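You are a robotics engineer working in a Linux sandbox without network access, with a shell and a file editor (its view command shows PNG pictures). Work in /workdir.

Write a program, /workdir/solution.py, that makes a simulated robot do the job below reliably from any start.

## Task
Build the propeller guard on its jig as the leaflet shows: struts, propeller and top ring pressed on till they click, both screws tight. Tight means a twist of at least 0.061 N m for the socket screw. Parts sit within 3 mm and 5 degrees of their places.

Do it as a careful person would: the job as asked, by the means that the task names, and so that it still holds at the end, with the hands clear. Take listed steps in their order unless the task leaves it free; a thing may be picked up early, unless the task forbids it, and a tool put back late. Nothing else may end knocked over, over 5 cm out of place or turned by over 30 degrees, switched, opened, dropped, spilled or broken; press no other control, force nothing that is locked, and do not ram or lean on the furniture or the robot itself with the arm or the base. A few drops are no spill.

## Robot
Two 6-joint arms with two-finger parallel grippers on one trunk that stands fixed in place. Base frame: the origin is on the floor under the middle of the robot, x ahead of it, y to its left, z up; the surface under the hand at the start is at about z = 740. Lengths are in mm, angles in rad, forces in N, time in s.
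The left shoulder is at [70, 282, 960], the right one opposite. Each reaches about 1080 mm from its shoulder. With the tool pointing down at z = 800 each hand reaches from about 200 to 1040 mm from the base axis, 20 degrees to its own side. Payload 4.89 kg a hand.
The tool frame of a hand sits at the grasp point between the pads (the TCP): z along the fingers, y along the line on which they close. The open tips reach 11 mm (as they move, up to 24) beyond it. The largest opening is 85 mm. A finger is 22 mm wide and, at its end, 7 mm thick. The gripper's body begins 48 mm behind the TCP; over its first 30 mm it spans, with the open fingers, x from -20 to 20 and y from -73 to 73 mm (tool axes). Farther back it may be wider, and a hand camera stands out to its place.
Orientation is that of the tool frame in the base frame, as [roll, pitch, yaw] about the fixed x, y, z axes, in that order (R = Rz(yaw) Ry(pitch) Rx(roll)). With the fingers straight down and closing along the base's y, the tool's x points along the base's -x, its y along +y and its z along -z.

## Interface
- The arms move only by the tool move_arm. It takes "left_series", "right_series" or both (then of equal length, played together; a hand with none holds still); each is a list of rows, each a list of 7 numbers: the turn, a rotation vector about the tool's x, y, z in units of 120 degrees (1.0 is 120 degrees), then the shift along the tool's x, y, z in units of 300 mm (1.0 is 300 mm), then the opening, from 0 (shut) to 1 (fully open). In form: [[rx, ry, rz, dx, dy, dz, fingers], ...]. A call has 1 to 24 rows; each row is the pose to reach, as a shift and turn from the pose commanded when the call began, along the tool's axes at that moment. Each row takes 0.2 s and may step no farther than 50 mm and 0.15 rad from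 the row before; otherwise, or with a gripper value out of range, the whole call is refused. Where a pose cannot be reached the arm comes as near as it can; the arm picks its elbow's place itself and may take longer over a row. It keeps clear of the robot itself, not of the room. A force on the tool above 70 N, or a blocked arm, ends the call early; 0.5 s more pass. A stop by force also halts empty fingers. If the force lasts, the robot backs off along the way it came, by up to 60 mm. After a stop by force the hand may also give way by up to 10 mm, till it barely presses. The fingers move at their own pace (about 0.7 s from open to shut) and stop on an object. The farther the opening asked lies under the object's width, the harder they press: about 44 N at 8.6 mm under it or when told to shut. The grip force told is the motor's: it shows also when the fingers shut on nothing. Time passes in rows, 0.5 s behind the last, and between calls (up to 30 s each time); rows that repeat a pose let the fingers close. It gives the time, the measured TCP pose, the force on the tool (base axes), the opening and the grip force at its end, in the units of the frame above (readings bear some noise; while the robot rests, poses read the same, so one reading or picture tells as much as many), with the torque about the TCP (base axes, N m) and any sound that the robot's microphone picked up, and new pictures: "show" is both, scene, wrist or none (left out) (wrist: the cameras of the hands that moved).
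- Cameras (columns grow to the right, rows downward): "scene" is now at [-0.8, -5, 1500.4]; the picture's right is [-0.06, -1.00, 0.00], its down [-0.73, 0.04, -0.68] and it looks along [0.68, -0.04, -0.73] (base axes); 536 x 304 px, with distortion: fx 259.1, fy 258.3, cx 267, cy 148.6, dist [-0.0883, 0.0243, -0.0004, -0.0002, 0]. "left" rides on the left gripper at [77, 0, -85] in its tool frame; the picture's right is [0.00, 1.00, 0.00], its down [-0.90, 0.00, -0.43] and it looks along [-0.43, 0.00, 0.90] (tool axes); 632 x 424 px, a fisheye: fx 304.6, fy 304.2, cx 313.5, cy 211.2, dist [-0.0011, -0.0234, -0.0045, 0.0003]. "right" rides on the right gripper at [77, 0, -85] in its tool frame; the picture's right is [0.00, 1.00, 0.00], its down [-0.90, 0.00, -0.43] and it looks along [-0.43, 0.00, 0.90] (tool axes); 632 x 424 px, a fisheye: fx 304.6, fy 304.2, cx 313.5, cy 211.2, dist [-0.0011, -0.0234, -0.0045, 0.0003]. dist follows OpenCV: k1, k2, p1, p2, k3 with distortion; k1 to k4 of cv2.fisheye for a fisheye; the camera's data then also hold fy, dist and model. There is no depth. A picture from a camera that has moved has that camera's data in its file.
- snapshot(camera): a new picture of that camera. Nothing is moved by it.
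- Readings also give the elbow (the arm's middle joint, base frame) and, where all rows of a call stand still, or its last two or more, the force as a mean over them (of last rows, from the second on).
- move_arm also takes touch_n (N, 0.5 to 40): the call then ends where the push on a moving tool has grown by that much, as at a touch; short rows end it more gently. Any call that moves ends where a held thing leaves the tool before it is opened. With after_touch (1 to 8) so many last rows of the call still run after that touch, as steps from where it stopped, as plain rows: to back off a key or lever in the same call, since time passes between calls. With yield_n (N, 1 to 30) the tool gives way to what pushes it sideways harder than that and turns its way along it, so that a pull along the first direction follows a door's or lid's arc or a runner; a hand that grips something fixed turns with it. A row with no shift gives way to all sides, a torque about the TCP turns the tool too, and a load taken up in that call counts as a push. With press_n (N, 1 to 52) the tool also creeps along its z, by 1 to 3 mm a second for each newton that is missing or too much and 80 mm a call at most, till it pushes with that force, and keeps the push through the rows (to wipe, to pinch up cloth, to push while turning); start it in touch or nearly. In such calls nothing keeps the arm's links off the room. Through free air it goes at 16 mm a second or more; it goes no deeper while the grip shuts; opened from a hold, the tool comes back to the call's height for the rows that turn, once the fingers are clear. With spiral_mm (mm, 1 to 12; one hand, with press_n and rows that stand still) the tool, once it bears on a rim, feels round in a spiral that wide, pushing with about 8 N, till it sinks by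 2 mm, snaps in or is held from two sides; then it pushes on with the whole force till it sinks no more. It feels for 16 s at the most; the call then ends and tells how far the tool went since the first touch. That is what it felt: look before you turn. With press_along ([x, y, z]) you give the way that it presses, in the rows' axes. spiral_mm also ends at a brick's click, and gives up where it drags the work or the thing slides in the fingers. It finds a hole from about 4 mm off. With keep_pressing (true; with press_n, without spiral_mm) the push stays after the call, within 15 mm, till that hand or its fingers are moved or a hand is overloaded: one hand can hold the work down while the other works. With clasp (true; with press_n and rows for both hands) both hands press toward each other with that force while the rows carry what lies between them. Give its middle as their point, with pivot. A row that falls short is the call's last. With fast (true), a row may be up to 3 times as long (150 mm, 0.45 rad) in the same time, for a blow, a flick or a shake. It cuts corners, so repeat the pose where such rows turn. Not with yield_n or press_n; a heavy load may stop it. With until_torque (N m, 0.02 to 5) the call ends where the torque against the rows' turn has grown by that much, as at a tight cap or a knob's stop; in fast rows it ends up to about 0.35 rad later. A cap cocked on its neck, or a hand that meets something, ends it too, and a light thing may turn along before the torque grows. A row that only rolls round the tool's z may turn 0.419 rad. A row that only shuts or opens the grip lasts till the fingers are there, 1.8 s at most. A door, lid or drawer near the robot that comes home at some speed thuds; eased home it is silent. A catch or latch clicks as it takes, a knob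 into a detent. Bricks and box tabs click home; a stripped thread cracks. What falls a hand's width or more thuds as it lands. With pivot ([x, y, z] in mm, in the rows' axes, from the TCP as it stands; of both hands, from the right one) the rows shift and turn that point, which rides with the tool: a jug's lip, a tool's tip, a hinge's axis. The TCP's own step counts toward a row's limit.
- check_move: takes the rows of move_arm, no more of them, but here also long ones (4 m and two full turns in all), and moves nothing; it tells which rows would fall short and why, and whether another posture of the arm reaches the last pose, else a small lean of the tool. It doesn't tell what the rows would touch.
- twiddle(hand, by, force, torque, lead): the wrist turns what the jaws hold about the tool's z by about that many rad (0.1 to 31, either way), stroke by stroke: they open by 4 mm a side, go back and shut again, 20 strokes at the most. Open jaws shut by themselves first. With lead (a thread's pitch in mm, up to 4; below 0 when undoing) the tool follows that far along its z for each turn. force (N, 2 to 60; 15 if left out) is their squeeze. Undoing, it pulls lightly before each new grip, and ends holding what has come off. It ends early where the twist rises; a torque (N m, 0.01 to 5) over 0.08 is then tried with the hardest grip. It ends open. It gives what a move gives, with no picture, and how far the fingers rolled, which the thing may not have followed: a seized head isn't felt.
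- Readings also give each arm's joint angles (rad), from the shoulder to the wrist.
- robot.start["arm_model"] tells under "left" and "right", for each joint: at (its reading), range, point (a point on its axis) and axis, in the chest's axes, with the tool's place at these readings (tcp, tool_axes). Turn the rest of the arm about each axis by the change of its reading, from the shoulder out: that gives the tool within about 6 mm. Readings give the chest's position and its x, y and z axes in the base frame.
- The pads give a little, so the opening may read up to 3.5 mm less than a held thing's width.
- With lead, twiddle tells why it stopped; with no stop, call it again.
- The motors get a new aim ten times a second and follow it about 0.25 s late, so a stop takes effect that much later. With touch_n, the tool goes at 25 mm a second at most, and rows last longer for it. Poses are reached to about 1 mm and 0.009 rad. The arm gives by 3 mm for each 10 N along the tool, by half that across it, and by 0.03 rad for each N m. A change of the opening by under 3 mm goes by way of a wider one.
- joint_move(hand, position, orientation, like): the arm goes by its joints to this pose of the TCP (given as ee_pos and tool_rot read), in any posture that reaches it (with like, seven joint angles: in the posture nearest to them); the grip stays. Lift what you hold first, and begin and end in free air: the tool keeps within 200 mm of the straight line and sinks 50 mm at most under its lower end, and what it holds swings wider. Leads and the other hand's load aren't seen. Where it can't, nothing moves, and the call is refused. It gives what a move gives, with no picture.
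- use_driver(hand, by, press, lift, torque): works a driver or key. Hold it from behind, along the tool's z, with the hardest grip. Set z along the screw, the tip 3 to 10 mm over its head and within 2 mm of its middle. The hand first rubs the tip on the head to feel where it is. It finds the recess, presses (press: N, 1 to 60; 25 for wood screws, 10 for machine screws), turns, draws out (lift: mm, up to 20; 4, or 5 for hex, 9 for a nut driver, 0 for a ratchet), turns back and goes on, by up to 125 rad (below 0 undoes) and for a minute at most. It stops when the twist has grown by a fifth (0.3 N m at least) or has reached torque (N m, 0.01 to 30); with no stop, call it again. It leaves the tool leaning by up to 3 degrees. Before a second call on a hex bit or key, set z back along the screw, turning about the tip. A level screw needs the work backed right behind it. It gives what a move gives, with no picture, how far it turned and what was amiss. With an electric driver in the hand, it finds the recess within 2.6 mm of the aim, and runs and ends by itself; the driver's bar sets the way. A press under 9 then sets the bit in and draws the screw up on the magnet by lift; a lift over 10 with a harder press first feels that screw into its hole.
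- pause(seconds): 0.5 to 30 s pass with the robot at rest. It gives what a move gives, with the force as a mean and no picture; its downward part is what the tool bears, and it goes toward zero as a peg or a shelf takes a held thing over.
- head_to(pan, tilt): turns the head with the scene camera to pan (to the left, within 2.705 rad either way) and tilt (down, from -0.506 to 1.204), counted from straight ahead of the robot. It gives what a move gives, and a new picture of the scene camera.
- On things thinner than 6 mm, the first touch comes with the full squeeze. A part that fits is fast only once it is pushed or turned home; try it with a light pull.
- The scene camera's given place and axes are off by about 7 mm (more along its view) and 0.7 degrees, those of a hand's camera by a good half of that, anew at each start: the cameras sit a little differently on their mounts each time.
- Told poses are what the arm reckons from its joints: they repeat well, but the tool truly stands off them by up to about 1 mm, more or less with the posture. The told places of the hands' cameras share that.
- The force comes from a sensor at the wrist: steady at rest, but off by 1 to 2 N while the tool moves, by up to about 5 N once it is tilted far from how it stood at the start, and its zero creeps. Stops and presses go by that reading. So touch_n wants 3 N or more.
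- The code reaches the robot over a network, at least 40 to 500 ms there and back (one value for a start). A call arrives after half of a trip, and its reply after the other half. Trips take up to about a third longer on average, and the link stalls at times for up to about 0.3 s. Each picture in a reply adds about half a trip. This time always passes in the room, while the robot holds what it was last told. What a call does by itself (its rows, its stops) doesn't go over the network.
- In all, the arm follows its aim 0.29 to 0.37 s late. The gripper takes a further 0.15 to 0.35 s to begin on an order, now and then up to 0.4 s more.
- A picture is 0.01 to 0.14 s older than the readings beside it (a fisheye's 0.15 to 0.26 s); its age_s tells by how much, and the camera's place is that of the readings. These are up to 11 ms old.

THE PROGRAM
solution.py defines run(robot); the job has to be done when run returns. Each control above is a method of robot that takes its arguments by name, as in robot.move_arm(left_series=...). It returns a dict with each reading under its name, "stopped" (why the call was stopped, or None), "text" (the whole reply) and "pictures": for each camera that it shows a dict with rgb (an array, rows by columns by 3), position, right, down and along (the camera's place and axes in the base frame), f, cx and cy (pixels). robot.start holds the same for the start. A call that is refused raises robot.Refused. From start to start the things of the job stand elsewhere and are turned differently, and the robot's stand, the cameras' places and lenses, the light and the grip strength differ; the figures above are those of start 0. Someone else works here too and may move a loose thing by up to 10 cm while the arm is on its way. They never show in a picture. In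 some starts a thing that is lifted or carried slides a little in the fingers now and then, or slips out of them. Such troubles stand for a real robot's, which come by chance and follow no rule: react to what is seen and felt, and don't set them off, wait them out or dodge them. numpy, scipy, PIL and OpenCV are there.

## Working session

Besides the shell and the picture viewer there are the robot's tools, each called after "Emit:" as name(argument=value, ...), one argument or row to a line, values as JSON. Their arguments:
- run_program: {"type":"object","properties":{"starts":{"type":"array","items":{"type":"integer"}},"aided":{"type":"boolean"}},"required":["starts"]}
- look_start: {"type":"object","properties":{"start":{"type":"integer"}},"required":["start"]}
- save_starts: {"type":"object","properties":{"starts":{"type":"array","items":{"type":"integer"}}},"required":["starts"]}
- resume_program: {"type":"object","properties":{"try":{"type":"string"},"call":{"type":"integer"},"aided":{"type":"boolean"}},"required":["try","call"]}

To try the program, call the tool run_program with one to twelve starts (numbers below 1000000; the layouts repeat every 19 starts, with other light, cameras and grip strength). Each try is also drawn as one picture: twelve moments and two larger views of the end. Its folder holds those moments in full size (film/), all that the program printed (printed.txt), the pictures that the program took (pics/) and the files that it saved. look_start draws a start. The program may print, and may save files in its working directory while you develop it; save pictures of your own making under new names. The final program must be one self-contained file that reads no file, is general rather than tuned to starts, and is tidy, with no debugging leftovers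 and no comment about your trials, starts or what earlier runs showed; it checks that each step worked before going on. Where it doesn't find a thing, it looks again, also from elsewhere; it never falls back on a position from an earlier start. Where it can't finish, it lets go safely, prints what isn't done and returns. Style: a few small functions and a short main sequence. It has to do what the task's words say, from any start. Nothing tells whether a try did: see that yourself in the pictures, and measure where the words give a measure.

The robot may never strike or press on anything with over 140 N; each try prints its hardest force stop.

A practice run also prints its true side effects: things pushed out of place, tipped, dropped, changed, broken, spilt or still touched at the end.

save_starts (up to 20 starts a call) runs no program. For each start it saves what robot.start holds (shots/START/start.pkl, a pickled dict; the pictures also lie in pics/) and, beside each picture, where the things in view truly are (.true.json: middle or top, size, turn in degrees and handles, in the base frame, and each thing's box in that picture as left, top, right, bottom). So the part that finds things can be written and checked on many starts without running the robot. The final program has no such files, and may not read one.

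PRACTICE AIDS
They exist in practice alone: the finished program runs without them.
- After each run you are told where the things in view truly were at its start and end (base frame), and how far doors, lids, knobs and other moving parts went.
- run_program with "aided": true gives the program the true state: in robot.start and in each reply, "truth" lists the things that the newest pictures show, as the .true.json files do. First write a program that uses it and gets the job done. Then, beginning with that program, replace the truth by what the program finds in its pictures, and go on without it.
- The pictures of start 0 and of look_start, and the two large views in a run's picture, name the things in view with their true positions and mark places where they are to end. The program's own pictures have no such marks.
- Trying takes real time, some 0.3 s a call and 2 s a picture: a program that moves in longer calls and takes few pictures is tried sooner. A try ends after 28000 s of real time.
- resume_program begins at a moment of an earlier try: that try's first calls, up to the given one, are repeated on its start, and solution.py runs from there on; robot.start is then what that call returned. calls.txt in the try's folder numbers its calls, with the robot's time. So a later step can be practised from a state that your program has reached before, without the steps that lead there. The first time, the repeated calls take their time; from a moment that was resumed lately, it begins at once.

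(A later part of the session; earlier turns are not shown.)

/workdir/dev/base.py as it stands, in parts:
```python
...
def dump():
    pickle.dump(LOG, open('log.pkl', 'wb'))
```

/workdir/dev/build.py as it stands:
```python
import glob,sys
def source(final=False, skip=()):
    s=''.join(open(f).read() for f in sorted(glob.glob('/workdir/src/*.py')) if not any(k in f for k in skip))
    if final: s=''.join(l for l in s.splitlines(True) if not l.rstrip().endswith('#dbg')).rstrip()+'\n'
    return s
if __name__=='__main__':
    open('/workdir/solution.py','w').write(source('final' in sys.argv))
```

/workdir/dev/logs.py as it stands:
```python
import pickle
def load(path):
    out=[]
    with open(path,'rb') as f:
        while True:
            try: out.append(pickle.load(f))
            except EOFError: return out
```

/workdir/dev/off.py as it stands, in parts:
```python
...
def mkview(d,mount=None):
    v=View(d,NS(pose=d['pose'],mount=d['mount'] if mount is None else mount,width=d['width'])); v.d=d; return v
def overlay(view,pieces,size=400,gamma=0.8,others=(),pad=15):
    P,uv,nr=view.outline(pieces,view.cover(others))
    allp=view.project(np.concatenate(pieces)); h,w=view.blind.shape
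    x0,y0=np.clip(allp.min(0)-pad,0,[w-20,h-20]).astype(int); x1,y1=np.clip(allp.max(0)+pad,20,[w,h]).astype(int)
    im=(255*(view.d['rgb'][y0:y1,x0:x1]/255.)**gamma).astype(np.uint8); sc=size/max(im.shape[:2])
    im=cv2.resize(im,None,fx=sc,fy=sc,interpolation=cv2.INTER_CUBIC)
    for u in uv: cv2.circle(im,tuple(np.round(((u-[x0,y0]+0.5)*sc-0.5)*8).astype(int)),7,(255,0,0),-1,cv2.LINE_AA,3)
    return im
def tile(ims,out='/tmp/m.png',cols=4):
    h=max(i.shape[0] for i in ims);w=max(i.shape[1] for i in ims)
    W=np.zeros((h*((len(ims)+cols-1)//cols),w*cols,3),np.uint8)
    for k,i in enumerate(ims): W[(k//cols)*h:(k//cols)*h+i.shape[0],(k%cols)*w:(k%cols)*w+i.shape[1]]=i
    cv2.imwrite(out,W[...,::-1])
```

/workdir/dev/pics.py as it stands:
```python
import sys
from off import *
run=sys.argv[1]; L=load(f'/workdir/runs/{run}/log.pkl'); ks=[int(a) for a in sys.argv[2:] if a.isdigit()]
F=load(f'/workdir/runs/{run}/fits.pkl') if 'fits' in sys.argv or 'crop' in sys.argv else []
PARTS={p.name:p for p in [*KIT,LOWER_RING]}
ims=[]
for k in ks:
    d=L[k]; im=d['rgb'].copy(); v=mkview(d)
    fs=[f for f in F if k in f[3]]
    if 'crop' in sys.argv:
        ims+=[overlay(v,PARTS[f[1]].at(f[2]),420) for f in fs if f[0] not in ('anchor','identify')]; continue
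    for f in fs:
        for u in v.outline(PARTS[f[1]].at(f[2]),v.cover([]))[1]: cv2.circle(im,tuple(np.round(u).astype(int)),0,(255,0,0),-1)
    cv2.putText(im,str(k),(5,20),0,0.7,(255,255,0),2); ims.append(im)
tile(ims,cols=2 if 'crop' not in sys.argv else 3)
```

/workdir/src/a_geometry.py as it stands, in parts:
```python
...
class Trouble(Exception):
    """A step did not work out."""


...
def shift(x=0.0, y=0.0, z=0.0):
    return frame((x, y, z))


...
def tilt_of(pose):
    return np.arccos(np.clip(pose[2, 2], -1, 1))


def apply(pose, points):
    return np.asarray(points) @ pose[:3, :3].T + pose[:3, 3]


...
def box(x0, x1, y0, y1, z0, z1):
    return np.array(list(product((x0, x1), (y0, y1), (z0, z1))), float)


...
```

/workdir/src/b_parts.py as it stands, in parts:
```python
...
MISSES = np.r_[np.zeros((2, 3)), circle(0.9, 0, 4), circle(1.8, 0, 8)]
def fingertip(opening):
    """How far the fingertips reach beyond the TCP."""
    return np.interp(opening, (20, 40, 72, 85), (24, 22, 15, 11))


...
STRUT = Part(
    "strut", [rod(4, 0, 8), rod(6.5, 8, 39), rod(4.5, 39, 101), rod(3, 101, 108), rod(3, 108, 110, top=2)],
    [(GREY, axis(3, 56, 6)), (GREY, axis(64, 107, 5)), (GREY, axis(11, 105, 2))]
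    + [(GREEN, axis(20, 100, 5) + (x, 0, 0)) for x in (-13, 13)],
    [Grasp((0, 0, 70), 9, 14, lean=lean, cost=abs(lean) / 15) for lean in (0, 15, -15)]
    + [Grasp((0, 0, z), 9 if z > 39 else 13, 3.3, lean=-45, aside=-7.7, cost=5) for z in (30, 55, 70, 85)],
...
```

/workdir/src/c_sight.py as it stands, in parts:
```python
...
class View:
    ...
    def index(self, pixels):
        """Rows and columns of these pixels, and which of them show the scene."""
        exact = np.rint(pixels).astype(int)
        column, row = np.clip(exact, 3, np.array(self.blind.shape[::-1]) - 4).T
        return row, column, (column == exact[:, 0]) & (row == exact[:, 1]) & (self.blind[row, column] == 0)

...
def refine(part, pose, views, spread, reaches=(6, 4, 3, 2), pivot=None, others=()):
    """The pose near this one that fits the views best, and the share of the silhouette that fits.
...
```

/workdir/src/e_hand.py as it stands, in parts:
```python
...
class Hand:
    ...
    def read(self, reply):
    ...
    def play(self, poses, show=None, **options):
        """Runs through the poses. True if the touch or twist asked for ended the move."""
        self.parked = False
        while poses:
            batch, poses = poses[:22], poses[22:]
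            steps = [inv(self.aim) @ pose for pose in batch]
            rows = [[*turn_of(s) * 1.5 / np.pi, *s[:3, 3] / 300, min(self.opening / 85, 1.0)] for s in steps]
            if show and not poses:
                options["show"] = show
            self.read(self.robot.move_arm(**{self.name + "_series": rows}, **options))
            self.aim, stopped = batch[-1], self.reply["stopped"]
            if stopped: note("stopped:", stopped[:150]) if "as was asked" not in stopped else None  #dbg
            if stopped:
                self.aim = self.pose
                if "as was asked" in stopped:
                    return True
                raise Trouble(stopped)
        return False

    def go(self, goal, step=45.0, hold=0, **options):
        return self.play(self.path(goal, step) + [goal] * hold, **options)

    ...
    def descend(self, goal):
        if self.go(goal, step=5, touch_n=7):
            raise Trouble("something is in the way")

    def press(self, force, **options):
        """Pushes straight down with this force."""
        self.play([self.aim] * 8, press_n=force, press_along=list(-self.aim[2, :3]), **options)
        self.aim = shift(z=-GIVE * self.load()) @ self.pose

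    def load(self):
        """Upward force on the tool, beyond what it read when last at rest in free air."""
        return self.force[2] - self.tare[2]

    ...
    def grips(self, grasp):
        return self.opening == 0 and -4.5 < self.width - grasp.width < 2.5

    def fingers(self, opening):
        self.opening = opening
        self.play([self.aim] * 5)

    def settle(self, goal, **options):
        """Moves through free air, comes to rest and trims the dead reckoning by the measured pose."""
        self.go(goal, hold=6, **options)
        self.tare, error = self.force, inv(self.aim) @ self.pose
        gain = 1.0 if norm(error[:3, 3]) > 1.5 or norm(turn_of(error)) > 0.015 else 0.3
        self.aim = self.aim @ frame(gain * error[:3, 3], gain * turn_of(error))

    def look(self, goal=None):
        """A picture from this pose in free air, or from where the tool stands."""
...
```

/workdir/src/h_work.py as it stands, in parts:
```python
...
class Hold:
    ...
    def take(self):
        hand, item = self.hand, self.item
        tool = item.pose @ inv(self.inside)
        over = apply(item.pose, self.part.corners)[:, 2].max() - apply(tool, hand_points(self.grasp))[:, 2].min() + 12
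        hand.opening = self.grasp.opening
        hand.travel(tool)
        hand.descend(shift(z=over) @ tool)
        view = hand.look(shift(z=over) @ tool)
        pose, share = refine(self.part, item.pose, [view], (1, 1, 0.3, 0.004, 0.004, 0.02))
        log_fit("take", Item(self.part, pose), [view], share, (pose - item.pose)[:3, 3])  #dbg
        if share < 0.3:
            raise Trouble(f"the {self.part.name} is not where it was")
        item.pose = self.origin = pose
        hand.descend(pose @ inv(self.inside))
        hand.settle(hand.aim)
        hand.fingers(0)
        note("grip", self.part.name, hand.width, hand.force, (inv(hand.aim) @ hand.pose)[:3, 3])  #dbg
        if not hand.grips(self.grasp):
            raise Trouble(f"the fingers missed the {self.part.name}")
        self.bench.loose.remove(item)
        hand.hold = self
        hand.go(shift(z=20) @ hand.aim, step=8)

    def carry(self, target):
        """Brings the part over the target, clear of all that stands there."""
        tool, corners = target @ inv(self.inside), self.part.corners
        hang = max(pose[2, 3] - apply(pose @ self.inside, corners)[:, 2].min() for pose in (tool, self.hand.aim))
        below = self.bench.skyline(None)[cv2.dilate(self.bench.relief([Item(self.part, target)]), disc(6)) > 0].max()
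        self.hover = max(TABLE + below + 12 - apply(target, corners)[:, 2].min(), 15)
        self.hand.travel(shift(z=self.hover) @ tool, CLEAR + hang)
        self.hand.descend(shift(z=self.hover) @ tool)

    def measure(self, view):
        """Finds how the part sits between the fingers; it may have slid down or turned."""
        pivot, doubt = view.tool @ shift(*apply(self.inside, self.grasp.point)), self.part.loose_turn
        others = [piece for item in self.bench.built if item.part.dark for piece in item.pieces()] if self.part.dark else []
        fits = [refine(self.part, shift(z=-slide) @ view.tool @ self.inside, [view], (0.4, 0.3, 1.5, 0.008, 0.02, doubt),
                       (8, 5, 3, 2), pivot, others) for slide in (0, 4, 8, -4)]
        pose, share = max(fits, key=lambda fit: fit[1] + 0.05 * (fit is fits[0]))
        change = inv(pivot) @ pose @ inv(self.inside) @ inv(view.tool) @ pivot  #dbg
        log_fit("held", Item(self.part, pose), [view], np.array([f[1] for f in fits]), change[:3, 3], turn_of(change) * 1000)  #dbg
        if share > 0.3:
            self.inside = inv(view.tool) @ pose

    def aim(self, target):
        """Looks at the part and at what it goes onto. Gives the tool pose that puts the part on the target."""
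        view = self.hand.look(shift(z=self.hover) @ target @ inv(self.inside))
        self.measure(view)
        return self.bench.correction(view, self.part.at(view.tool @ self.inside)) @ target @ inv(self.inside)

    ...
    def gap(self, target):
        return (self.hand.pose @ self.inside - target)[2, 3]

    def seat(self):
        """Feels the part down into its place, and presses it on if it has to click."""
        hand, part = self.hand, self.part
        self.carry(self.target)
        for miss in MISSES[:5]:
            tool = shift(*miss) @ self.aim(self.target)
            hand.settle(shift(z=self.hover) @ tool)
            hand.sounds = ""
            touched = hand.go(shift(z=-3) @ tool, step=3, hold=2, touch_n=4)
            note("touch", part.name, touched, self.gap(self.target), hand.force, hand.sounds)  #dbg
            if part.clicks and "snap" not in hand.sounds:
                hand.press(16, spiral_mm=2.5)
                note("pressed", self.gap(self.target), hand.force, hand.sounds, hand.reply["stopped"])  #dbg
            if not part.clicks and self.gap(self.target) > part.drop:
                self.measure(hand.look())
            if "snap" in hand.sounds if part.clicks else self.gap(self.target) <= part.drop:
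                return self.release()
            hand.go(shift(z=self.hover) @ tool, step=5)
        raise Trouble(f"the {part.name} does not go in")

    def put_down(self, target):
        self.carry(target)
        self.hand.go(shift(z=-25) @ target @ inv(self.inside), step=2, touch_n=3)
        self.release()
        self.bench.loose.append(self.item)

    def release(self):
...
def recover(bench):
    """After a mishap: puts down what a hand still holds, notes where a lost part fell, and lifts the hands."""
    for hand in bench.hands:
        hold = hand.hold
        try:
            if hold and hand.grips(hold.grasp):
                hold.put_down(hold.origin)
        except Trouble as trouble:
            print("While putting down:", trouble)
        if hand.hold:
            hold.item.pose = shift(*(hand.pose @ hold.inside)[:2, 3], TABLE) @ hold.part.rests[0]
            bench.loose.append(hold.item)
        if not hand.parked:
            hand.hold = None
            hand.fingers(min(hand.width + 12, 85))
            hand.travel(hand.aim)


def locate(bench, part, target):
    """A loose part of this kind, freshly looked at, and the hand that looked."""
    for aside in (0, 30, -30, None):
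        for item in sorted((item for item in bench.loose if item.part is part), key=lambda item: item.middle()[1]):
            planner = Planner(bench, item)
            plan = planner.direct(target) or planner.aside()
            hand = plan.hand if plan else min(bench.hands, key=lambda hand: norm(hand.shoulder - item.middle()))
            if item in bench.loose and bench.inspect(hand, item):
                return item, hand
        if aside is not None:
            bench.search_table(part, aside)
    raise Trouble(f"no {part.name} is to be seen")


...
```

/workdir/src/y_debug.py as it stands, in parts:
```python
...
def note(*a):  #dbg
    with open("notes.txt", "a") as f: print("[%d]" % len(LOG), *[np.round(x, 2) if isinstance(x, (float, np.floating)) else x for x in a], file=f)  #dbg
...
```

```bash
cd /workdir && ls runs | tail -5; ls runs/023_start20; head -c 7000 runs/023_start20/notes.txt; cat dev/off.py
```

```text
021_start31
021_start34
021_start36
022_start20
023_start20
calls.txt
film
film.png
fits.pkl
log.pkl
notes.txt
pics
printed.txt
solution.py
[5] calibrate left [712.98  49.79 748.5 ] 1.65 [0.99 0.97 0.98 0.98 0.97]
[18] calibrate right [712.83  49.92 748.5 ] 0.01 [0.97 0.99 0.98 0.98 0.99]
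[28] inspect strut [542.66 232.69 801.93] 0.23 0.53 2
[28] plan strut right 0.04 0.23 0.0
[29] take strut [542.9 232.4 801.9] 0.8 [ 0.24 -0.16 -0.08]
[29] grip strut 8.8 [0.7 0.9 0.1] [-0.21 -0.01 -0.31]
[30] held strut [763.9 -37.8 826. ] [0.75 0.73 0.57 0.51] [ 0.05 -0.07  0.88] [ 1.32 -0.48  0.07]
[30] anchor lower ring [712.7  49.7 754.4] 0.97 [-0.12 -0.26  0.04] [ 0.74  0.02 -1.48]
[30] touch strut True 0.32 [ 0.5  0.8 -1. ] heard: snap
[32] shows strut [763.4 -37.5 805.9] 0.9 [ 0.25 -0.06 -1.13] [-3.36 -1.12  6.29]
[34] inspect strut [542.88 277.46 801.91] 0.25 0.59 2
[34] plan strut right 0.04 0.25 0.0
[35] take strut [542.8 277.3 801.8] 0.87 [-0.06 -0.02 -0.08]
[35] grip strut 8.8 [0.6 0.2 0.5] [ 0.13 -0.15  0.05]
[35] stopped: stopped in row 8 (right hand): the held thing left the tool; the commanded pose is now the measured one
[35] TROUBLE stopped in row 8 (right hand): the held thing left the tool; the commanded pose is now the measured one
[39] inspect failed strut [662.1  -38.18 802.  ]
[41] inspect strut [543.15 322.52 801.92] 0.12 0.23 2
[41] plan strut left 0.11 0.12 0.0
[42] take strut [543.4 322.8 801.9] 0.88 [ 0.27  0.34 -0.  ]
[42] grip strut 8.8 [0.4 0.1 0.3] [ 0.14 -0.13 -0.17]
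[43] held strut [662.1 -37.5 827.1] [0.76 0.65 0.62 0.68] [0.   0.09 0.2 ] [ 0.26 -4.24 -0.02]
[43] anchor lower ring [712.6  49.9 754.4] 0.99 [-0.19 -0.06  0.04] [0.47 0.15 0.82]
[43] touch strut True -0.1 [ 0.7 -0.2 -0.5] heard: snap
[45] shows strut [662.3 -37.8 806.3] 0.9 [ 0.02 -0.32 -0.73] [-1.49  0.61  2.17]
[47] inspect strut [543.1  367.56 802.07] 0.09 0.24 2
[47] plan strut left 0.1 0.09 0.0
[48] take strut [543.2 367.6 802. ] 0.9 [ 0.09  0.1  -0.03]
[48] grip strut 8.8 [0.4 0.  0.3] [0.15 0.01 0.02]
[49] held strut [814.3  50.3 827. ] [0.85 0.8  0.63 0.84] [-0.01  0.14 -0.13] [-0.72  0.39 -0.03]
[49] anchor lower ring [712.8  49.6 754.3] 0.99 [-0.05 -0.31 -0.  ] [-0.08  0.03  2.57]
[49] touch strut True -0.17 [ 0.1 -0.1 -0.9] heard: snap
[51] shows strut [814.2  49.9 806.6] 0.94 [ 0.39 -0.11 -0.37] [-1.23 -0.52  2.47]
[53] inspect strut [543.15 412.86 802.15] 0.14 0.33 2
[53] plan strut left 0.08 0.14 0.0
[54] take strut [543.2 412.7 802.1] 0.92 [ 0.1  -0.04 -0.04]
[54] grip strut 8.8 [0.6 0.1 0.3] [-0.    0.2  -0.28]
[55] held strut [612.4  49.8 833.3] [0.33 0.31 0.3  0.58] [-0.09  0.02 -5.75] [ -1.78 -46.34  -0.07]
[55] anchor lower ring [713.1  49.9 754.3] 0.95 [ 0.24 -0.02 -0.01] [ 0.06 -0.07  3.2 ]
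[55] touch strut True 25.45 [-1.4  0.2  0.2] 
[55] stopped: stopped in row 8 (left hand): it sank and bears again, or is held from two sides; the commanded pose is now the measured one
[55] TROUBLE stopped in row 8 (left hand): it sank and bears again, or is held from two sides; the commanded pose is now the measured one
[59] inspect failed strut [545.07 412.5  802.  ]
[63] inspect failed strut [542.95 457.51 802.12]
[83] inspect failed strut [639.49 378.28 802.06]
[87] inspect failed strut [713.61 446.75 802.1 ]
[91] inspect failed strut [994.3  532.26 745.42]
[95] inspect failed strut [693.69 544.2  802.05]
[115] inspect failed strut [637.73 382.06 802.05]
[119] inspect failed strut [543.69 409.95 802.05]
[123] inspect failed strut [714.73 446.45 801.99]
[127] inspect failed strut [694.21 546.32 801.99]
[147] inspect failed strut [640.22 377.59 802.06]
[151] inspect failed strut [540.71 411.14 802.08]
[155] inspect failed strut [714.01 445.65 801.92]
[159] inspect failed strut [693.63 544.37 802.03]
[159] TROUBLE no strut is to be seen
[179] inspect failed strut [639.46 378.15 801.99]
[183] inspect failed strut [550.96 417.37 801.99]
[187] inspect failed strut [714.09 446.62 802.15]
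[191] inspect failed strut [693.83 544.62 801.96]
[211] inspect failed strut [638.39 378.44 802.07]
[215] inspect failed strut [543.82 409.67 802.12]
[219] inspect failed strut [715.07 446.32 801.94]
[223] inspect failed strut [694.15 546.21 801.98]
[243] inspect failed strut [640.09 377.58 802.09]
[247] inspect failed strut [539.83 409.89 802.02]
[251] inspect failed strut [714.43 445.97 801.99]
[255] inspect failed strut [694.11 545.49 801.99]
[255] TROUBLE no strut is to be seen
[275] inspect failed strut [529.8  -57.65 801.97]
[279] inspect failed strut [639.39 375.97 802.2 ]
[283] inspect failed strut [714.01 446.56 802.11]
[287] inspect failed strut [694.12 544.39 801.98]
[307] inspect failed strut [638.38 376.03 802.  ]
[311] inspect failed strut [543.89 410.07 802.14]
[315] inspect failed strut [715.52 446.66 801.98]
[319] inspect failed strut [693.74 544.28 801.99]
[339] inspect failed strut [639.87 377.83 802.09]
[343] inspect failed strut [541.33 410.34 802.11]
[347] inspect failed strut [714.1 445.9 802. ]
[351] inspect failed strut [693.58 544.2  802.  ]
[351] TROUBLE no strut is to be seen
[371] inspect failed strut [639.41 378.16 802.  ]
[375] inspect failed strut [550.97 416.23 802.  ]
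[379] inspect failed strut [714.01 446.46 802.11]
[383] inspect failed strut [694.32 545.58 801.98]
[403] inspect failed strut [638.33 380.48 801.97]
[407] inspect failed strut [544.05 410.22 802.  ]
[411] inspect failed strut [714.69 446.16 801.92]
[415] inspect failed strut [694.14 545.85 801.97]
[435] inspect failed strut [640.28 377.62 802.01]
[439] inspect failed strut [542.62 409.49 801.97]
[443] inspect failed strut [714.37 445.78 802.02]
[447] inspect failed strut [693.98 545.12 802.03]
[447] TROUBLE no strut is to be seen
[467] inspect failed strut [639.54 377.15 802.05]
[471] inspect failed strut [550.86 418.61 802.02]
[475] inspect failed strut [713.85 445.69 802.08]
[479] inspect failed strut [693.85 544.53 802.05]
[499] inspect failed strut [638.33 376.43 802.09]
[503] inspect failed strut [543.49 410.29 802.04]
[507] inspect failed strut [714.78 446.11 801.96]
[511] inspect failed strut [694.12 546.39 801.99]
[531] inspect failed strut [640.47 378.02 802.06]
[535] inspect failed strut [543.24 410.54 802.  ]
[539] inspect failed strut [714.18 446.27 801.98]
[543] inspect failed strut [693.98 544.3  802.04]
[543] TROUBLE no strut is to be seen
import sys,os; sys.path.insert(0,'/workdir/dev')
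from build import source
from logs import load
from types import SimpleNamespace as NS
open('/tmp/sol_mod.py','w').write(source()); sys.path.insert(0,'/tmp')
from sol_mod import *
def mkview(d,mount=None):
    v=View(d,NS(pose=d['pose'],mount=d['mount'] if mount is None else mount,width=d['width'])); v.d=d; return v
def overlay(view,pieces,size=400,gamma=0.8,others=(),pad=15):
    P,uv,nr=view.outline(pieces,view.cover(others))
    allp=view.project(np.concatenate(pieces)); h,w=view.blind.shape
    x0,y0=np.clip(allp.min(0)-pad,0,[w-20,h-20]).astype(int); x1,y1=np.clip(allp.max(0)+pad,20,[w,h]).astype(int)
    im=(255*(view.d['rgb'][y0:y1,x0:x1]/255.)**gamma).astype(np.uint8); sc=size/max(im.shape[:2])
    im=cv2.resize(im,None,fx=sc,fy=sc,interpolation=cv2.INTER_CUBIC)
    for u in uv: cv2.circle(im,tuple(np.round(((u-[x0,y0]+0.5)*sc-0.5)*8).astype(int)),7,(255,0,0),-1,cv2.LINE_AA,3)
    return im
def tile(ims,out='/tmp/m.png',cols=4):
    h=max(i.shape[0] for i in ims);w=max(i.shape[1] for i in ims)
    W=np.zeros((h*((len(ims)+cols-1)//cols),w*cols,3),np.uint8)
    for k,i in enumerate(ims): W[(k//cols)*h:(k//cols)*h+i.shape[0],(k%cols)*w:(k%cols)*w+i.shape[1]]=i
    cv2.imwrite(out,W[...,::-1])
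```

```bash
cd /workdir && head -c 3000 runs/023_start20/printed.txt; sed -n 1,5p runs/023_start20/calls.txt; grep -n -i "left the tool\|sank\|snap" runs/023_start20/calls.txt | head -20; df -h /workdir | tail -1; du -sh runs
```

```text
Trying again: stopped in row 8 (right hand): the held thing left the tool; the commanded pose is now the measured one
Trying again: stopped in row 8 (left hand): it sank and bears again, or is held from two sides; the commanded pose is now the measured one
While putting down: something is in the way
Trying again: no strut is to be seen
Trying again: no strut is to be seen
Trying again: no strut is to be seen
Trying again: no strut is to be seen
Trying again: no strut is to be seen
Traceback (most recent call last):
  File "solution.py", line 1199, in run
    persist(bench, fit, STRUT, place)
    ~~~~~~~^^^^^^^^^^^^^^^^^^^^^^^^^^
  File "solution.py", line 1065, in persist
    raise Trouble("too many mishaps")
<run_path>.Trouble: too many mishaps
1 1.8 s move_arm
2 3.0 s move_arm
3 4.1 s move_arm
4 7.5 s move_arm
5 8.6 s move_arm
/dev/vda        252G  2.8G   79G   4% /
1.4G	runs
```

```bash
cd /workdir/dev && python pics.py 023_start20 34 35 36 37 38 53 54 55 fits && ls ../runs/023_start20/pics | wc -l; du -sh ../runs/023_start20; sed -n 95,175p ../runs/023_start20/calls.txt | tr '\n' ';'
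```

```text
1094
631M	../runs/023_start20
95 293.3 s move_arm;96 294.8 s move_arm;97 295.9 s move_arm;98 298.3 s move_arm;99 299.4 s move_arm;100 301.7 s move_arm;101 306.7 s move_arm;102 311.1 s move_arm;103 312.6 s move_arm;104 315.0 s move_arm;105 318.9 s move_arm;106 321.3 s move_arm;107 323.8 s move_arm;108 325.3 s move_arm;109 326.9 s move_arm;110 328.2 s move_arm;111 331.1 s move_arm;112 332.4 s move_arm;113 335.5 s move_arm;114 337.9 s move_arm;115 340.5 s move_arm;116 343.1 s move_arm;117 345.6 s move_arm;118 347.2 s move_arm;119 348.7 s move_arm;120 349.8 s move_arm;121 352.2 s move_arm;122 357.1 s move_arm;123 362.0 s move_arm;124 363.2 s move_arm;125 365.5 s move_arm;126 370.4 s move_arm;127 375.0 s move_arm;128 376.6 s move_arm;129 378.9 s move_arm;130 382.8 s move_arm;131 385.2 s move_arm;132 387.7 s move_arm;133 389.2 s move_arm;134 390.8 s move_arm;135 392.1 s move_arm;136 395.0 s move_arm;137 396.4 s move_arm;138 399.5 s move_arm;139 401.8 s move_arm;140 404.5 s move_arm;141 407.1 s move_arm;142 409.5 s move_arm;143 411.0 s move_arm;144 412.5 s move_arm;145 413.7 s move_arm;146 416.0 s move_arm;147 420.9 s move_arm;148 425.6 s move_arm;149 426.8 s move_arm;150 429.1 s move_arm;151 434.0 s move_arm;152 438.1 s move_arm;153 439.6 s move_arm;154 442.0 s move_arm;155 445.9 s move_arm;156 448.2 s move_arm;157 450.8 s move_arm;158 452.3 s move_arm;159 453.8 s move_arm;160 455.2 s move_arm;161 458.8 s move_arm;162 461.0 s move_arm;163 464.1 s move_arm;164 466.4 s move_arm;165 469.1 s move_arm;166 470.4 s move_arm;167 477.6 s move_arm;168 479.2 s move_arm;169 480.5 s move_arm;170 483.2 s move_arm;171 484.6 s move_arm;172 487.7 s move_arm;173 490.0 s move_arm;174 491.3 s move_arm;175 492.4 s move_arm;
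```

View /tmp/m.png

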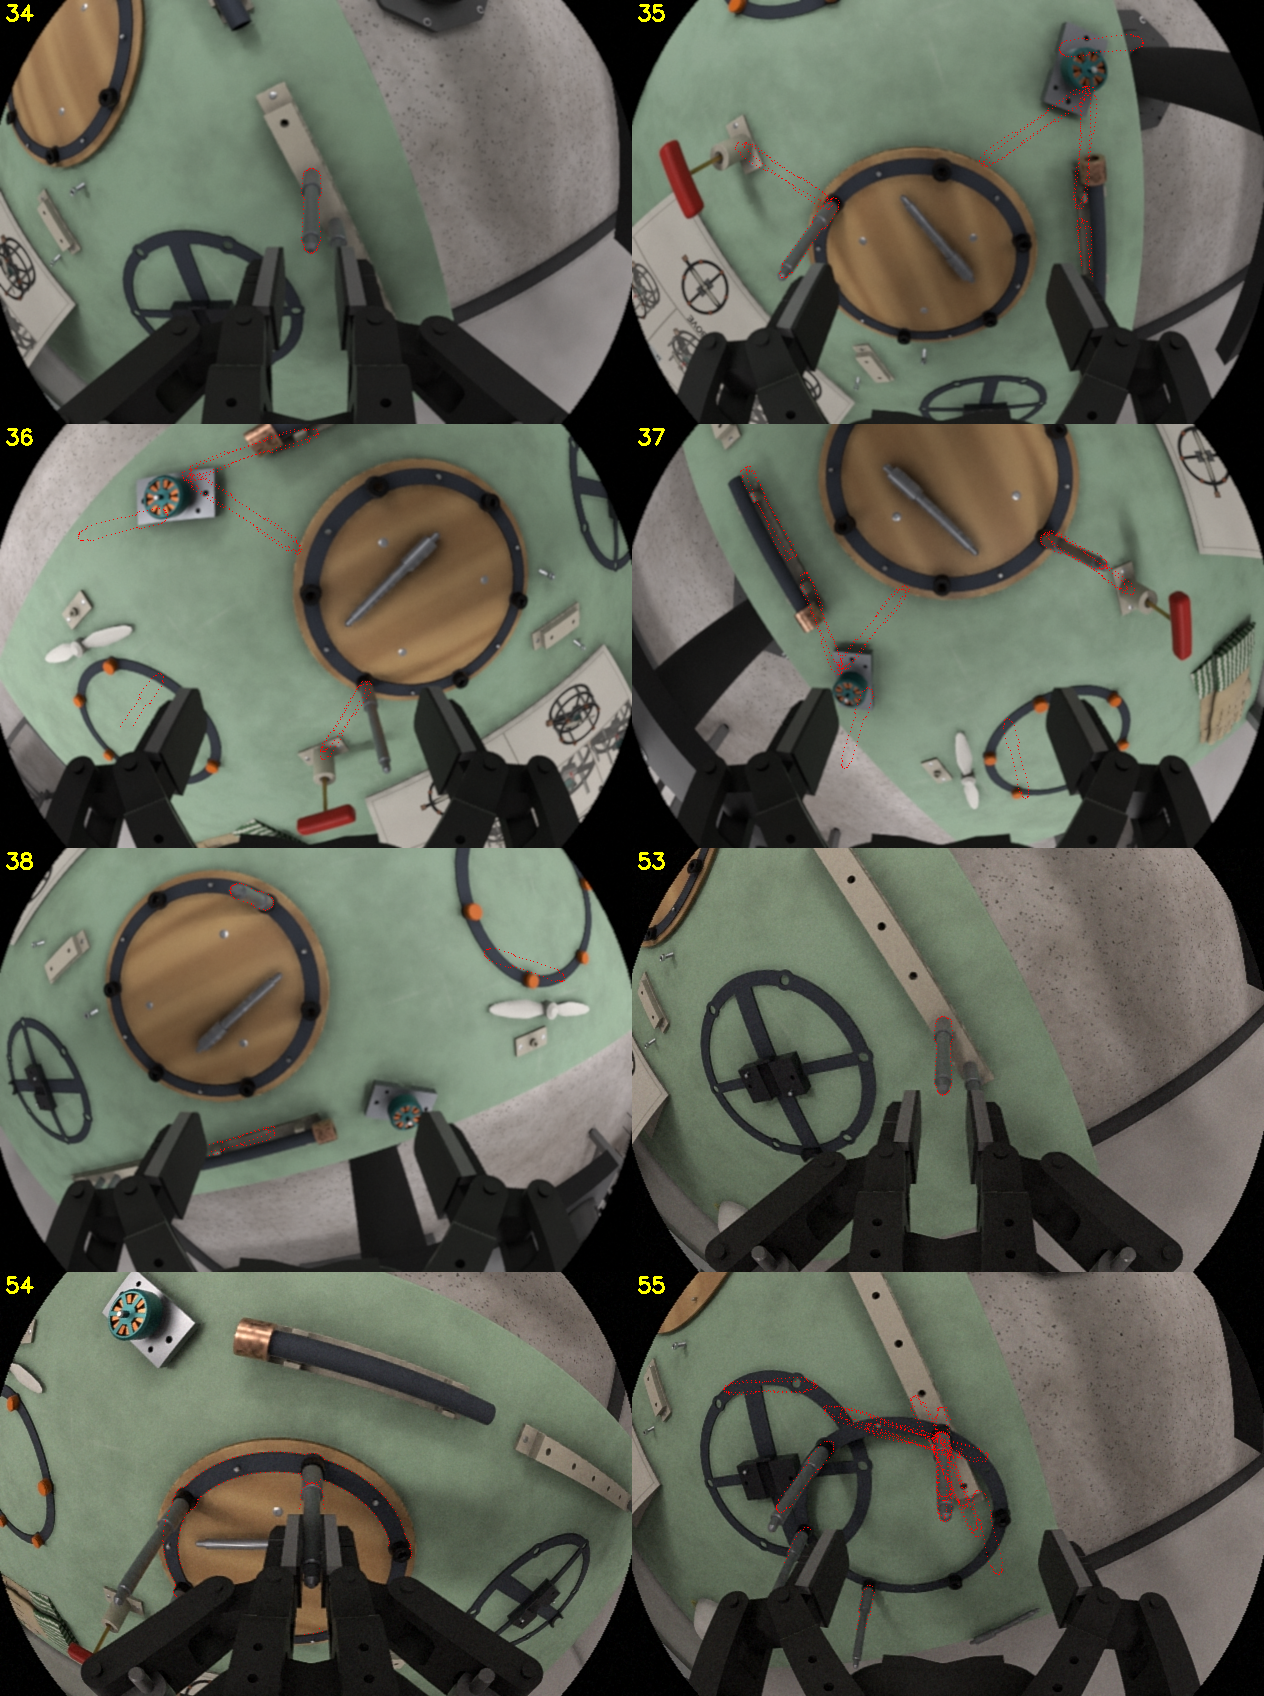

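```bash
cd /workdir && python - <<'EOF'
import re
def sub(f,a,b,n=1):
    s=open(f).read(); assert s.count(a)>=1,(f,a); open(f,'w').write(s.replace(a,b,n))
sub('src/a_geometry.py','''    """A step did not work out."""
''','''    """A step did not work out, but may be tried again."""


class Hopeless(Exception):
    """A step cannot be done."""
''')
sub('src/e_hand.py','''                if "as was asked" in stopped:
                    return True
''','''                if options.keys() - {"show"} and "left the tool" not in stopped:
                    return True
''')
sub('src/e_hand.py','''True if the touch or twist asked for ended the move.''','''True if the touch, push or twist asked for ended the move.''')
sub('src/h_work.py','''        hand.hold = self
        hand.go(''','''        hand.hold, hand.sounds = self, ""
        hand.go(''')
sub('src/h_work.py','''        self.hand.descend(shift(z=self.hover) @ tool)

''','''        self.hand.go(shift(z=self.hover) @ tool, step=5, touch_n=4)

''')
sub('src/h_work.py','''for slide in (0, 4, 8, -4)]''','''for slide in self.slides()]''')
sub('src/h_work.py','''    def measure(self, view):''','''    def slides(self):
        """Distances by which the part may have sunk and still be between the fingers."""
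        top = -apply(self.inside, self.part.corners)[:, 2].min()
        return [0, -4, *np.arange(4, min(top + fingertip(self.grasp.width), 34), 4)]

    def measure(self, view):''')
a=open('src/h_work.py').read()
i=a.index('    def seat(self):'); j=a.index('    def put_down')
a=a[:i]+'''    def clicked(self):
        return self.part.clicks and "snap" in self.hand.sounds

    def seat(self):
        """Feels the part down into its place, and presses it on if it has to click."""
        hand, part = self.hand, self.part
        self.carry(self.target)
        for miss in MISSES[:5]:
            tool = shift(*miss) @ self.aim(self.target)
            if not self.clicked():
                hand.settle(shift(z=hand.aim[2, 3] - tool[2, 3]) @ tool)
                touched = hand.go(shift(z=-3) @ tool, step=3, hold=2, touch_n=4)
                note("touch", part.name, touched, self.gap(self.target), hand.force, hand.sounds)  #dbg
            if part.clicks and not self.clicked():
                hand.press(16, spiral_mm=2.5)
                note("pressed", self.gap(self.target), hand.force, hand.sounds, hand.reply["stopped"])  #dbg
            if not self.clicked() and self.gap(self.target) > part.drop:
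                self.measure(hand.look())
            if self.clicked() or self.gap(self.target) <= part.drop:
                return self.release()
            hand.go(shift(z=self.hover) @ tool, step=5)
        raise Trouble(f"the {part.name} does not go in")

'''+a[j:]
a=a.replace("if hold and hand.grips(hold.grasp):","if hold and hand.grips(hold.grasp) and not hold.clicked():")
a=a.replace("for aside in (0, 30, -30, None):","for aside in (0, 30, None):").replace('raise Trouble(f"no {part.name} is to be seen")','raise Hopeless(f"no {part.name} is to be seen")').replace('raise Trouble("too many mishaps")','raise Hopeless("too many mishaps")')
open('src/h_work.py','w').write(a)
EOF
python dev/build.py; rm -rf runs/023_start20/pics
cat > dev/t11.py <<'EOF'
from off import *
L=load('/workdir/runs/023_start20/log.pkl'); F=load('/workdir/runs/023_start20/fits.pkl')
import pickle
v=mkview(L[54]); g=STRUT.grasps[0]; inside=inv(g.tool)
pivot=v.tool@shift(*apply(inside,g.point))
for s in [0,-4,*range(4,40,4)]:
    p,sh=refine(STRUT,shift(z=-s)@v.tool@inside,[v],(0.4,0.3,1.5,0.008,0.02,0.01),(8,5,3,2),pivot)
    print(s,round(sh,2),p[:3,3].round(1),np.degrees(tilt_of(p)).round(1))
EOF
cd dev; python - <<'EOF'
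import pickle
from logs import load
L=load('/workdir/runs/023_start20/log.pkl')[:60]
with open('/workdir/runs/023_start20/log.pkl','wb') as f:
    for d in L: pickle.dump(d,f)
EOF
python t11.py
```

```text
0 0.33 [607.  48. 770.] 3.7
-4 0.58 [614.8  50.3 778.3] 2.5
4 0.31 [607.2  48.1 769. ] 3.5
8 0.3 [609.   48.6 763.9] 2.0
12 0.48 [610.5  49.1 759.9] 0.9
16 0.89 [612.6  49.6 754. ] 0.7
20 0.9 [612.7  49.6 753.6] 0.6
24 0.85 [612.8  49.6 753.2] 0.5
28 0.44 [607.3  48.5 746.4] 2.7
32 0.47 [609.6  49.  739.3] 1.2
36 0.48 [610.1  49.1 737.9] 1.0
```

Emit:
run_program(
  starts=[21],
  aided=true,
)

```text
start 21: the program crashed; ended at 1332 s after 543 calls; force stops 0; side effects: none; picture: runs/024_start21/film.png
truly, at the start (base frame, mm): spoked middle ring middle [623.0, 216.0, 751.0], turned 77.0 degrees; carbon arm tube middle [438.0, -130.0, 760.0], turned -90.0 degrees; motor clamp middle [573.0, -344.0, 761.0], turned -99.0 degrees; guard strut middle [443.0, 258.0, 802.0], turned -90.0 degrees; guard strut middle [443.0, 213.0, 802.0], turned -90.0 degrees; guard strut middle [443.0, 168.0, 802.0], turned -90.0 degrees; guard strut middle [443.0, 123.0, 802.0], turned -90.0 degrees; guard strut middle [443.0, 78.0, 802.0], turned -90.0 degrees; guard strut middle [443.0, 33.0, 802.0], turned -90.0 degrees; socket screw middle [671.0, -286.0, 750.0], turned -57.0 degrees; socket screw middle [521.0, 12.0, 750.0], turned -16.0 degrees; white propeller middle [386.0, -328.0, 748.0], turned -85.0 degrees; top guard ring middle [641.0, -538.0, 747.0], turned -177.0 degrees; red hex key middle [735.0, -322.0, 797.0], turned -90.0 degrees; leaflet middle [890.0, -156.0, 873.0], turned -92.0 degrees; lower guard ring middle [613.0, -150.0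, 754.0], turned -90.0 degrees
truly, at the end (base frame, mm): spoked middle ring middle [613.0, -150.0, 802.0], turned 90.0 degrees; carbon arm tube middle [438.0, -132.0, 760.0], turned -90.0 degrees; motor clamp middle [573.0, -344.0, 761.0], turned -99.0 degrees; guard strut middle [563.0, -62.0, 807.0], turned -115.0 degrees; guard strut middle [664.0, -62.0, 807.0], turned -123.0 degrees; guard strut middle [512.0, -150.0, 807.0], turned -120.0 degrees; guard strut middle [714.0, -150.0, 807.0], turned -124.0 degrees; guard strut middle [563.0, -237.0, 807.0], turned -132.0 degrees; guard strut middle [664.0, -237.0, 807.0], turned -123.0 degrees; socket screw middle [671.0, -286.0, 750.0], turned -57.0 degrees; socket screw middle [521.0, 12.0, 750.0], turned -16.0 degrees; white propeller middle [386.0, -328.0, 748.0], turned -85.0 degrees; top guard ring middle [641.0, -538.0, 747.0], turned -177.0 degrees; lower guard ring middle [613.0, -150.0, 754.0], turned -90.0 degrees; red hex key middle [735.0, -322.0, 797.0], turned -90.0 degrees
Trying again: the tube does not go in
Trying again: the tube does not go in
Trying again: the tube does not go in
Trying again: the tube does not go in
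Trying again: the tube does not go in
Trying again: the tube does not go in
Traceback (most recent call last):
  File "solution.py", line 1213, in run
    persist(bench, fit, TUBE, TUBE_PLACE)
    ~~~~~~~^^^^^^^^^^^^^^^^^^^^^^^^^^^^^^
  File "solution.py", line 1077, in persist
    raise Hopeless("too many mishaps")
<run_path>.Hopeless: too many mishaps
```

```bash
cd /workdir; cut -c1-190 runs/024_start21/notes.txt | sed -n 1,75p
```

```text
[5] calibrate left [ 613.13 -149.61  748.5 ] 0.43 [0.97 0.98 0.97 0.97 0.99]
[18] calibrate right [ 613.08 -150.    748.5 ] -6.12 [0.96 0.97 0.97 0.99 0.98]
[28] inspect strut [443.15  32.38 801.91] 0.17 0.56 2
[28] plan strut right 0.03 0.17 0.0
[29] take strut [443.3  32.6 801.9] 0.81 [ 0.11  0.27 -0.01]
[29] grip strut 8.8 [-0.4 -0.3  0.3] [-0.15 -0.07 -0.  ]
[30] held strut [ 663.3 -238.1  826.6] [0.83 0.82 0.62 0.61 0.64 0.37 0.42 0.41 0.48 0.49] [ 0.01 -0.06 -0.13] [-0.26  3.41  0.  ]
[30] anchor lower ring [ 613.5 -149.8  754.4] 0.96 [0.41 0.16 0.09] [0.69 0.05 1.63]
[30] touch strut True 0.03 [ 0.2 -0.4 -0.5] heard: snap
[32] shows strut [ 663.8 -237.6  806.5] 0.9 [ 0.68  0.07 -0.52] [-1.52  1.5   7.44]
[34] inspect strut [443.19  77.44 801.93] 0.26 0.68 2
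[34] plan strut right 0.04 0.26 0.0
[35] take strut [443.5  77.8 801.9] 0.93 [ 0.33  0.43 -0.  ]
[35] grip strut 8.8 [ 0.3 -0.2 -0.3] [ 0.26  0.   -0.12]
[36] held strut [ 561.7 -237.2  827.4] [0.9  0.81 0.65 0.6  0.59 0.46 0.34 0.32 0.15 0.26] [-0.01 -0.16 -0.3 ] [ 2.22 -5.2   0.1 ]
[36] anchor lower ring [ 613.2 -150.2  754.4] 0.97 [ 0.09 -0.25  0.05] [0.54 0.07 0.14]
[36] touch strut True 0.1 [ 1.1 -0.4 -0.8] heard: snap
[38] shows strut [ 562.4 -237.4  806.5] 0.91 [ 0.5  -0.13 -0.53] [ 0.54 -2.39  2.89]
[40] inspect strut [443.26 122.56 802.  ] 0.27 0.64 2
[40] plan strut right 0.03 0.27 0.0
[41] take strut [443.2 122.6 802. ] 0.86 [-0.07  0.01  0.  ]
[41] grip strut 8.8 [-0.2 -0.2 -0.3] [0.   0.27 0.28]
[42] held strut [ 714.5 -150.2  828.5] [0.72 0.63 0.71 0.69 0.35 0.32 0.21 0.29 0.18 0.29] [-0.09  0.18 -1.07] [ 2.83 -6.25  0.02]
[42] anchor lower ring [ 613.  -148.9  754.3] 1.0 [-0.09  1.05 -0.01] [ 0.2  -0.14  1.33]
[42] touch strut True 0.37 [ 0.1 -0.1 -1.9] heard: snap
[44] shows strut [ 714.3 -149.8  806.2] 0.94 [ 0.43  0.74 -0.79] [-3.75 -1.74  2.83]
[46] inspect strut [443.02 167.51 801.91] 0.16 0.54 2
[46] plan strut right 0.02 0.16 0.0
[47] take strut [443.5 167.7 801.9] 0.84 [ 0.47  0.25 -0.01]
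[47] grip strut 8.8 [ 0.1 -0.4 -0.5] [ 0.1   0.11 -0.21]
[48] held strut [ 512.8 -149.2  827.8] [0.73 0.74 0.62 0.68 0.51 0.44 0.3  0.3  0.32 0.29] [-0.09  0.04 -1.52] [ 0.51  4.23 -0.01]
[48] anchor lower ring [ 613.1 -150.3  754.4] 0.94 [ 0.05 -0.33  0.01] [-0.05 -0.15  0.72]
[48] touch strut True 1.82 [ 0.1  0.  -1.5] heard: snap
[50] shows strut [ 511.8 -150.2  806.6] 0.9 [-0.19 -0.86 -0.38] [-1.48 -0.91 -4.26]
[52] inspect strut [443.29 212.33 802.  ] 0.19 0.48 2
[52] plan strut right 0.02 0.19 0.0
[53] take strut [443.4 212.8 802. ] 0.89 [ 0.1   0.53 -0.  ]
[53] grip strut 8.8 [ 0.1 -0.4 -0.3] [-0.45  0.03  0.  ]
[54] held strut [664.8 -62.7 826.8] [0.85 0.83 0.69 0.66 0.7  0.53 0.31 0.42 0.24 0.37] [ 0.01 -0.17  0.25] [ 1.48 -1.03 -0.01]
[54] anchor lower ring [ 612.2 -149.8  754.2] 0.99 [-0.88  0.23 -0.1 ] [0.48 0.29 0.91]
[54] touch strut True -0.15 [ 1.4  0.  -1.2] heard: snap
[56] shows strut [663.1 -62.8 806.9] 0.87 [-0.72  0.09 -0.15] [-2.52 -4.79  1.18]
[58] inspect strut [443.18 257.61 802.1 ] 0.19 0.6 2
[58] plan strut right 0.02 0.19 0.0
[59] take strut [443.2 257.4 802.1] 0.93 [-0.01 -0.15 -0.04]
[59] grip strut 8.8 [ 0.4 -0.7 -0.1] [-0.19  0.2   0.41]
[60] held strut [562.6 -62.7 827. ] [0.85 0.89 0.67 0.73 0.46 0.47 0.53 0.42 0.44 0.44] [ 0.01 -0.09 -0.45] [0.28 1.04 0.14]
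[60] anchor lower ring [ 612.3 -150.6  754.4] 0.94 [-0.75 -0.57  0.01] [ 0.02 -0.45 -1.14]
[60] touch strut True -0.05 [ 0.3 -0.2 -1.1] heard: snap
[62] shows strut [562.5 -62.7 806.6] 0.89 [-0.49 -0.52 -0.44] [-1.44 -1.5  -0.59]
[64] inspect middle ring [622.81 216.18 748.09] 0.11 0.86 2
[64] plan middle ring right 0.22 0.11 0.0
[65] take middle ring [622.7 215.8 748.2] 0.91 [-0.09 -0.35  0.15]
[65] grip middle ring 72.1 [-0.2 -0.4 -0.2] [-0.1  -0.1  -0.35]
[66] held middle ring [ 613.5 -150.3  880.7] [0.91 0.91 0.91 0.91] [ 0.16 -0.06  0.44] [-0.84  4.02 -0.19]
[66] anchor lower ring [ 612.7 -150.2  754.4] 0.98 [-0.36 -0.2   0.03] [ 0.05 -0.01  1.18]
[66] touch middle ring True 0.76 [-0.3 -0.3 -1.1] 
[68] shows middle ring [ 612.8 -149.9  798.9] 0.73 [-0.3   0.07  0.37] [ 0.44 -1.64  0.07]
[70] inspect tube [ 437.51 -130.16  759.79] 90.02 0.74 2
[70] plan tube right 2.21 0.03 0.0
[71] take tube [ 437.6 -129.9  759.7] 0.67 [ 0.07  0.28 -0.07]
[71] grip tube 16.1 [-0.1 -0.7  0.2] [-0.16 -0.11  0.22]
[72] held tube [ 612.5 -215.6  832. ] [0.7  0.75 0.71 0.69 0.73 0.66] [ 0.4  -0.01 -2.11] [ -0.15 -19.66   3.38]
[72] anchor middle ring [ 613.4 -150.2  798.6] 0.85 [ 0.3  -0.21  0.07] [-0.18  0.11  0.45]
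[72] touch tube True 10.48 [ 0.3 -0.1  1. ] 
[73] held tube [ 613.4 -215.3  816.5] [0.82 0.85 0.81 0.72 0.72 0.75] [-0.07 -0.02 -1.1 ] [  0.35 -13.32   1.66]
[74] held tube [ 612.7 -215.   830. ] [0.75 0.75 0.72 0.7  0.7  0.68 0.63] [ 0.1  -0.   -0.02] [ 0.64 -4.59  0.69]
[74] anchor middle ring [ 613.2 -150.2  798.6] 0.8 [ 0.16 -0.19  0.07] [-0.1   0.03 -2.18]
[74] touch tube True 12.62 [ 0.  -0.4  1.1] 
[75] held tube [ 612.4 -214.7  818. ] [0.8  0.79 0.81 0.77 0.69 0.71 0.55] [-0.1  -0.08 -0.38] [ 0.31 -0.1   0.62]
[76] held tube [ 612.4 -215.   830.1] [0.77 0.8  0.75 0.69 0.66 0.73 0.71] [-0.01  0.02 -0.15] [ 0.43 -1.83  0.18]
[76] anchor middle ring [ 613.2 -150.2  798.6] 0.84 [ 0.09 -0.23  0.08] [-0.21  0.12 -0.2 ]
[76] touch tube True 12.52 [-0.5 -0.8 -0.7] 
[77] held tube [ 613.7 -215.8  817.1] [0.83 0.8  0.84 0.78 0.74 0.74 0.68] [0.15 0.1  0.49] [  0.45 -12.09  -2.68]
[78] held tube [ 612.5 -215.3  824.5] [0.64 0.61 0.62 0.69 0.71 0.72 0.65] [0.41 0.26 6.5 ] [-2.77 62.15 -3.2 ]
```

```bash
cd /workdir/dev && python pics.py 024_start21 70 71 72 73 fits; cut -c1-190 ../runs/024_start21/notes.txt | grep "touch tube" | head -12
```

```text
[72] touch tube True 10.48 [ 0.3 -0.1  1. ] 
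[74] touch tube True 12.62 [ 0.  -0.4  1.1] 
[76] touch tube True 12.52 [-0.5 -0.8 -0.7] 
[78] touch tube True 3.83 [ 0.2 -0.8  0.8] 
[80] touch tube True 8.59 [ 0.8 -0.6  0.7] 
[85] touch tube True 9.31 [-0.4 -1.2  0.8] 
[87] touch tube True 10.78 [-0.2 -1.1  0.5] 
[89] touch tube True 12.5 [ 0.  -0.2  0.6] 
[91] touch tube True 11.62 [-0.3 -1.   0.8] 
[93] touch tube True 12.15 [-0.1 -0.6  1. ] 
[98] touch tube True 8.64 [-0.2 -0.8  0.6] 
[100] touch tube True 11.09 [ 0.1 -0.6  0.2] 
```

View /tmp/m.png

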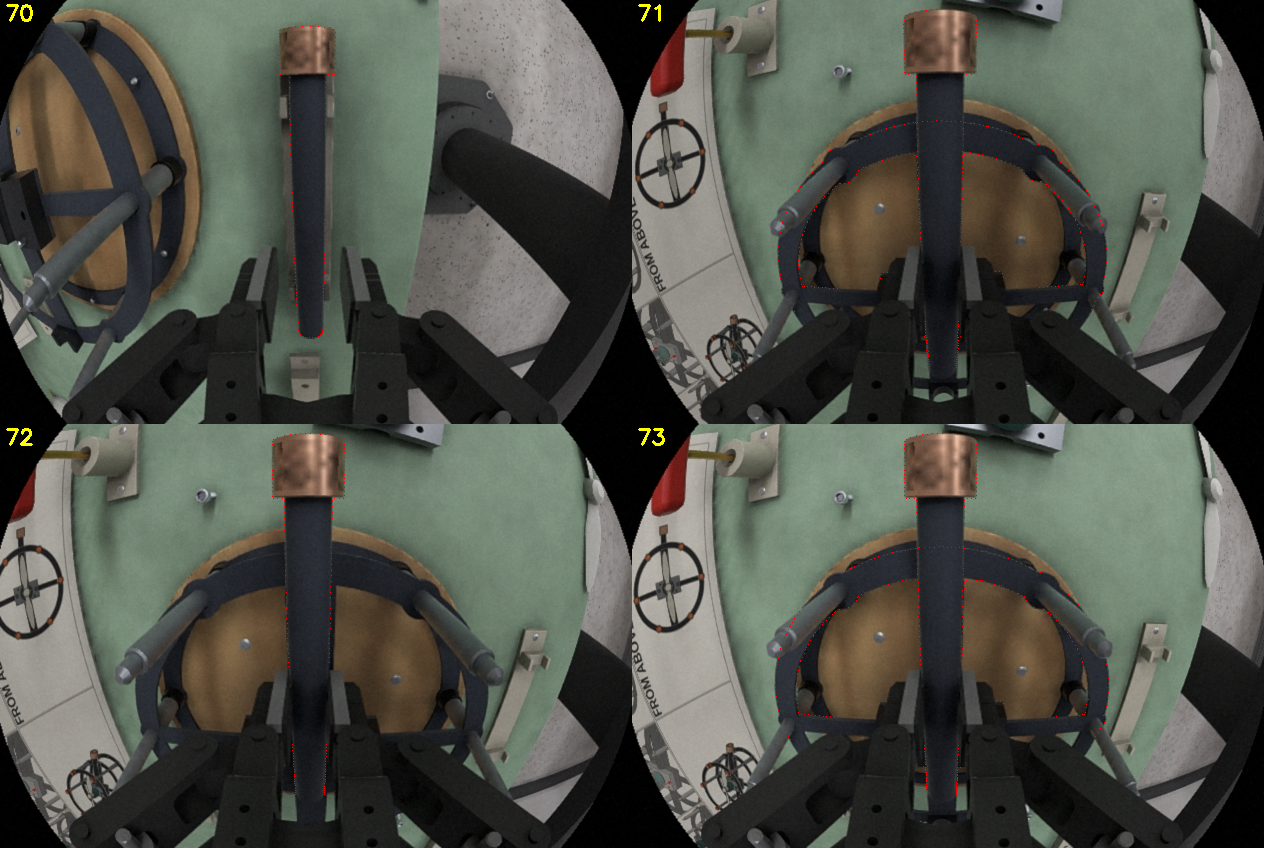

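```bash
cd /workdir/dev && python - <<'EOF'
from off import *
L=load('/workdir/runs/024_start21/log.pkl')
F=load('/workdir/runs/024_start21/fits.pkl')
ims=[]
blk=[shift(613,-150,791)]
for k in (66,67,68,69):
    v=mkview(L[k]); ims.append(overlay(v,[apply(blk[0],box(-36,36,-20,20,0,15))],600,gamma=0.45,pad=40))
tile(ims,cols=2)
for k in (67,75,79): print([ (t['name'],t['middle'],t['size']) for t in L[k]['truth'] if 'tube' in t['name'] or 'middle ring' in t['name']])
EOF
grep -h "carbon arm tube" ../runs/01[0-6]*/*.txt | head -3
```

```text
Traceback (most recent call last):
  File "<stdin>", line 9, in <module>
KeyError: 'middle'
```

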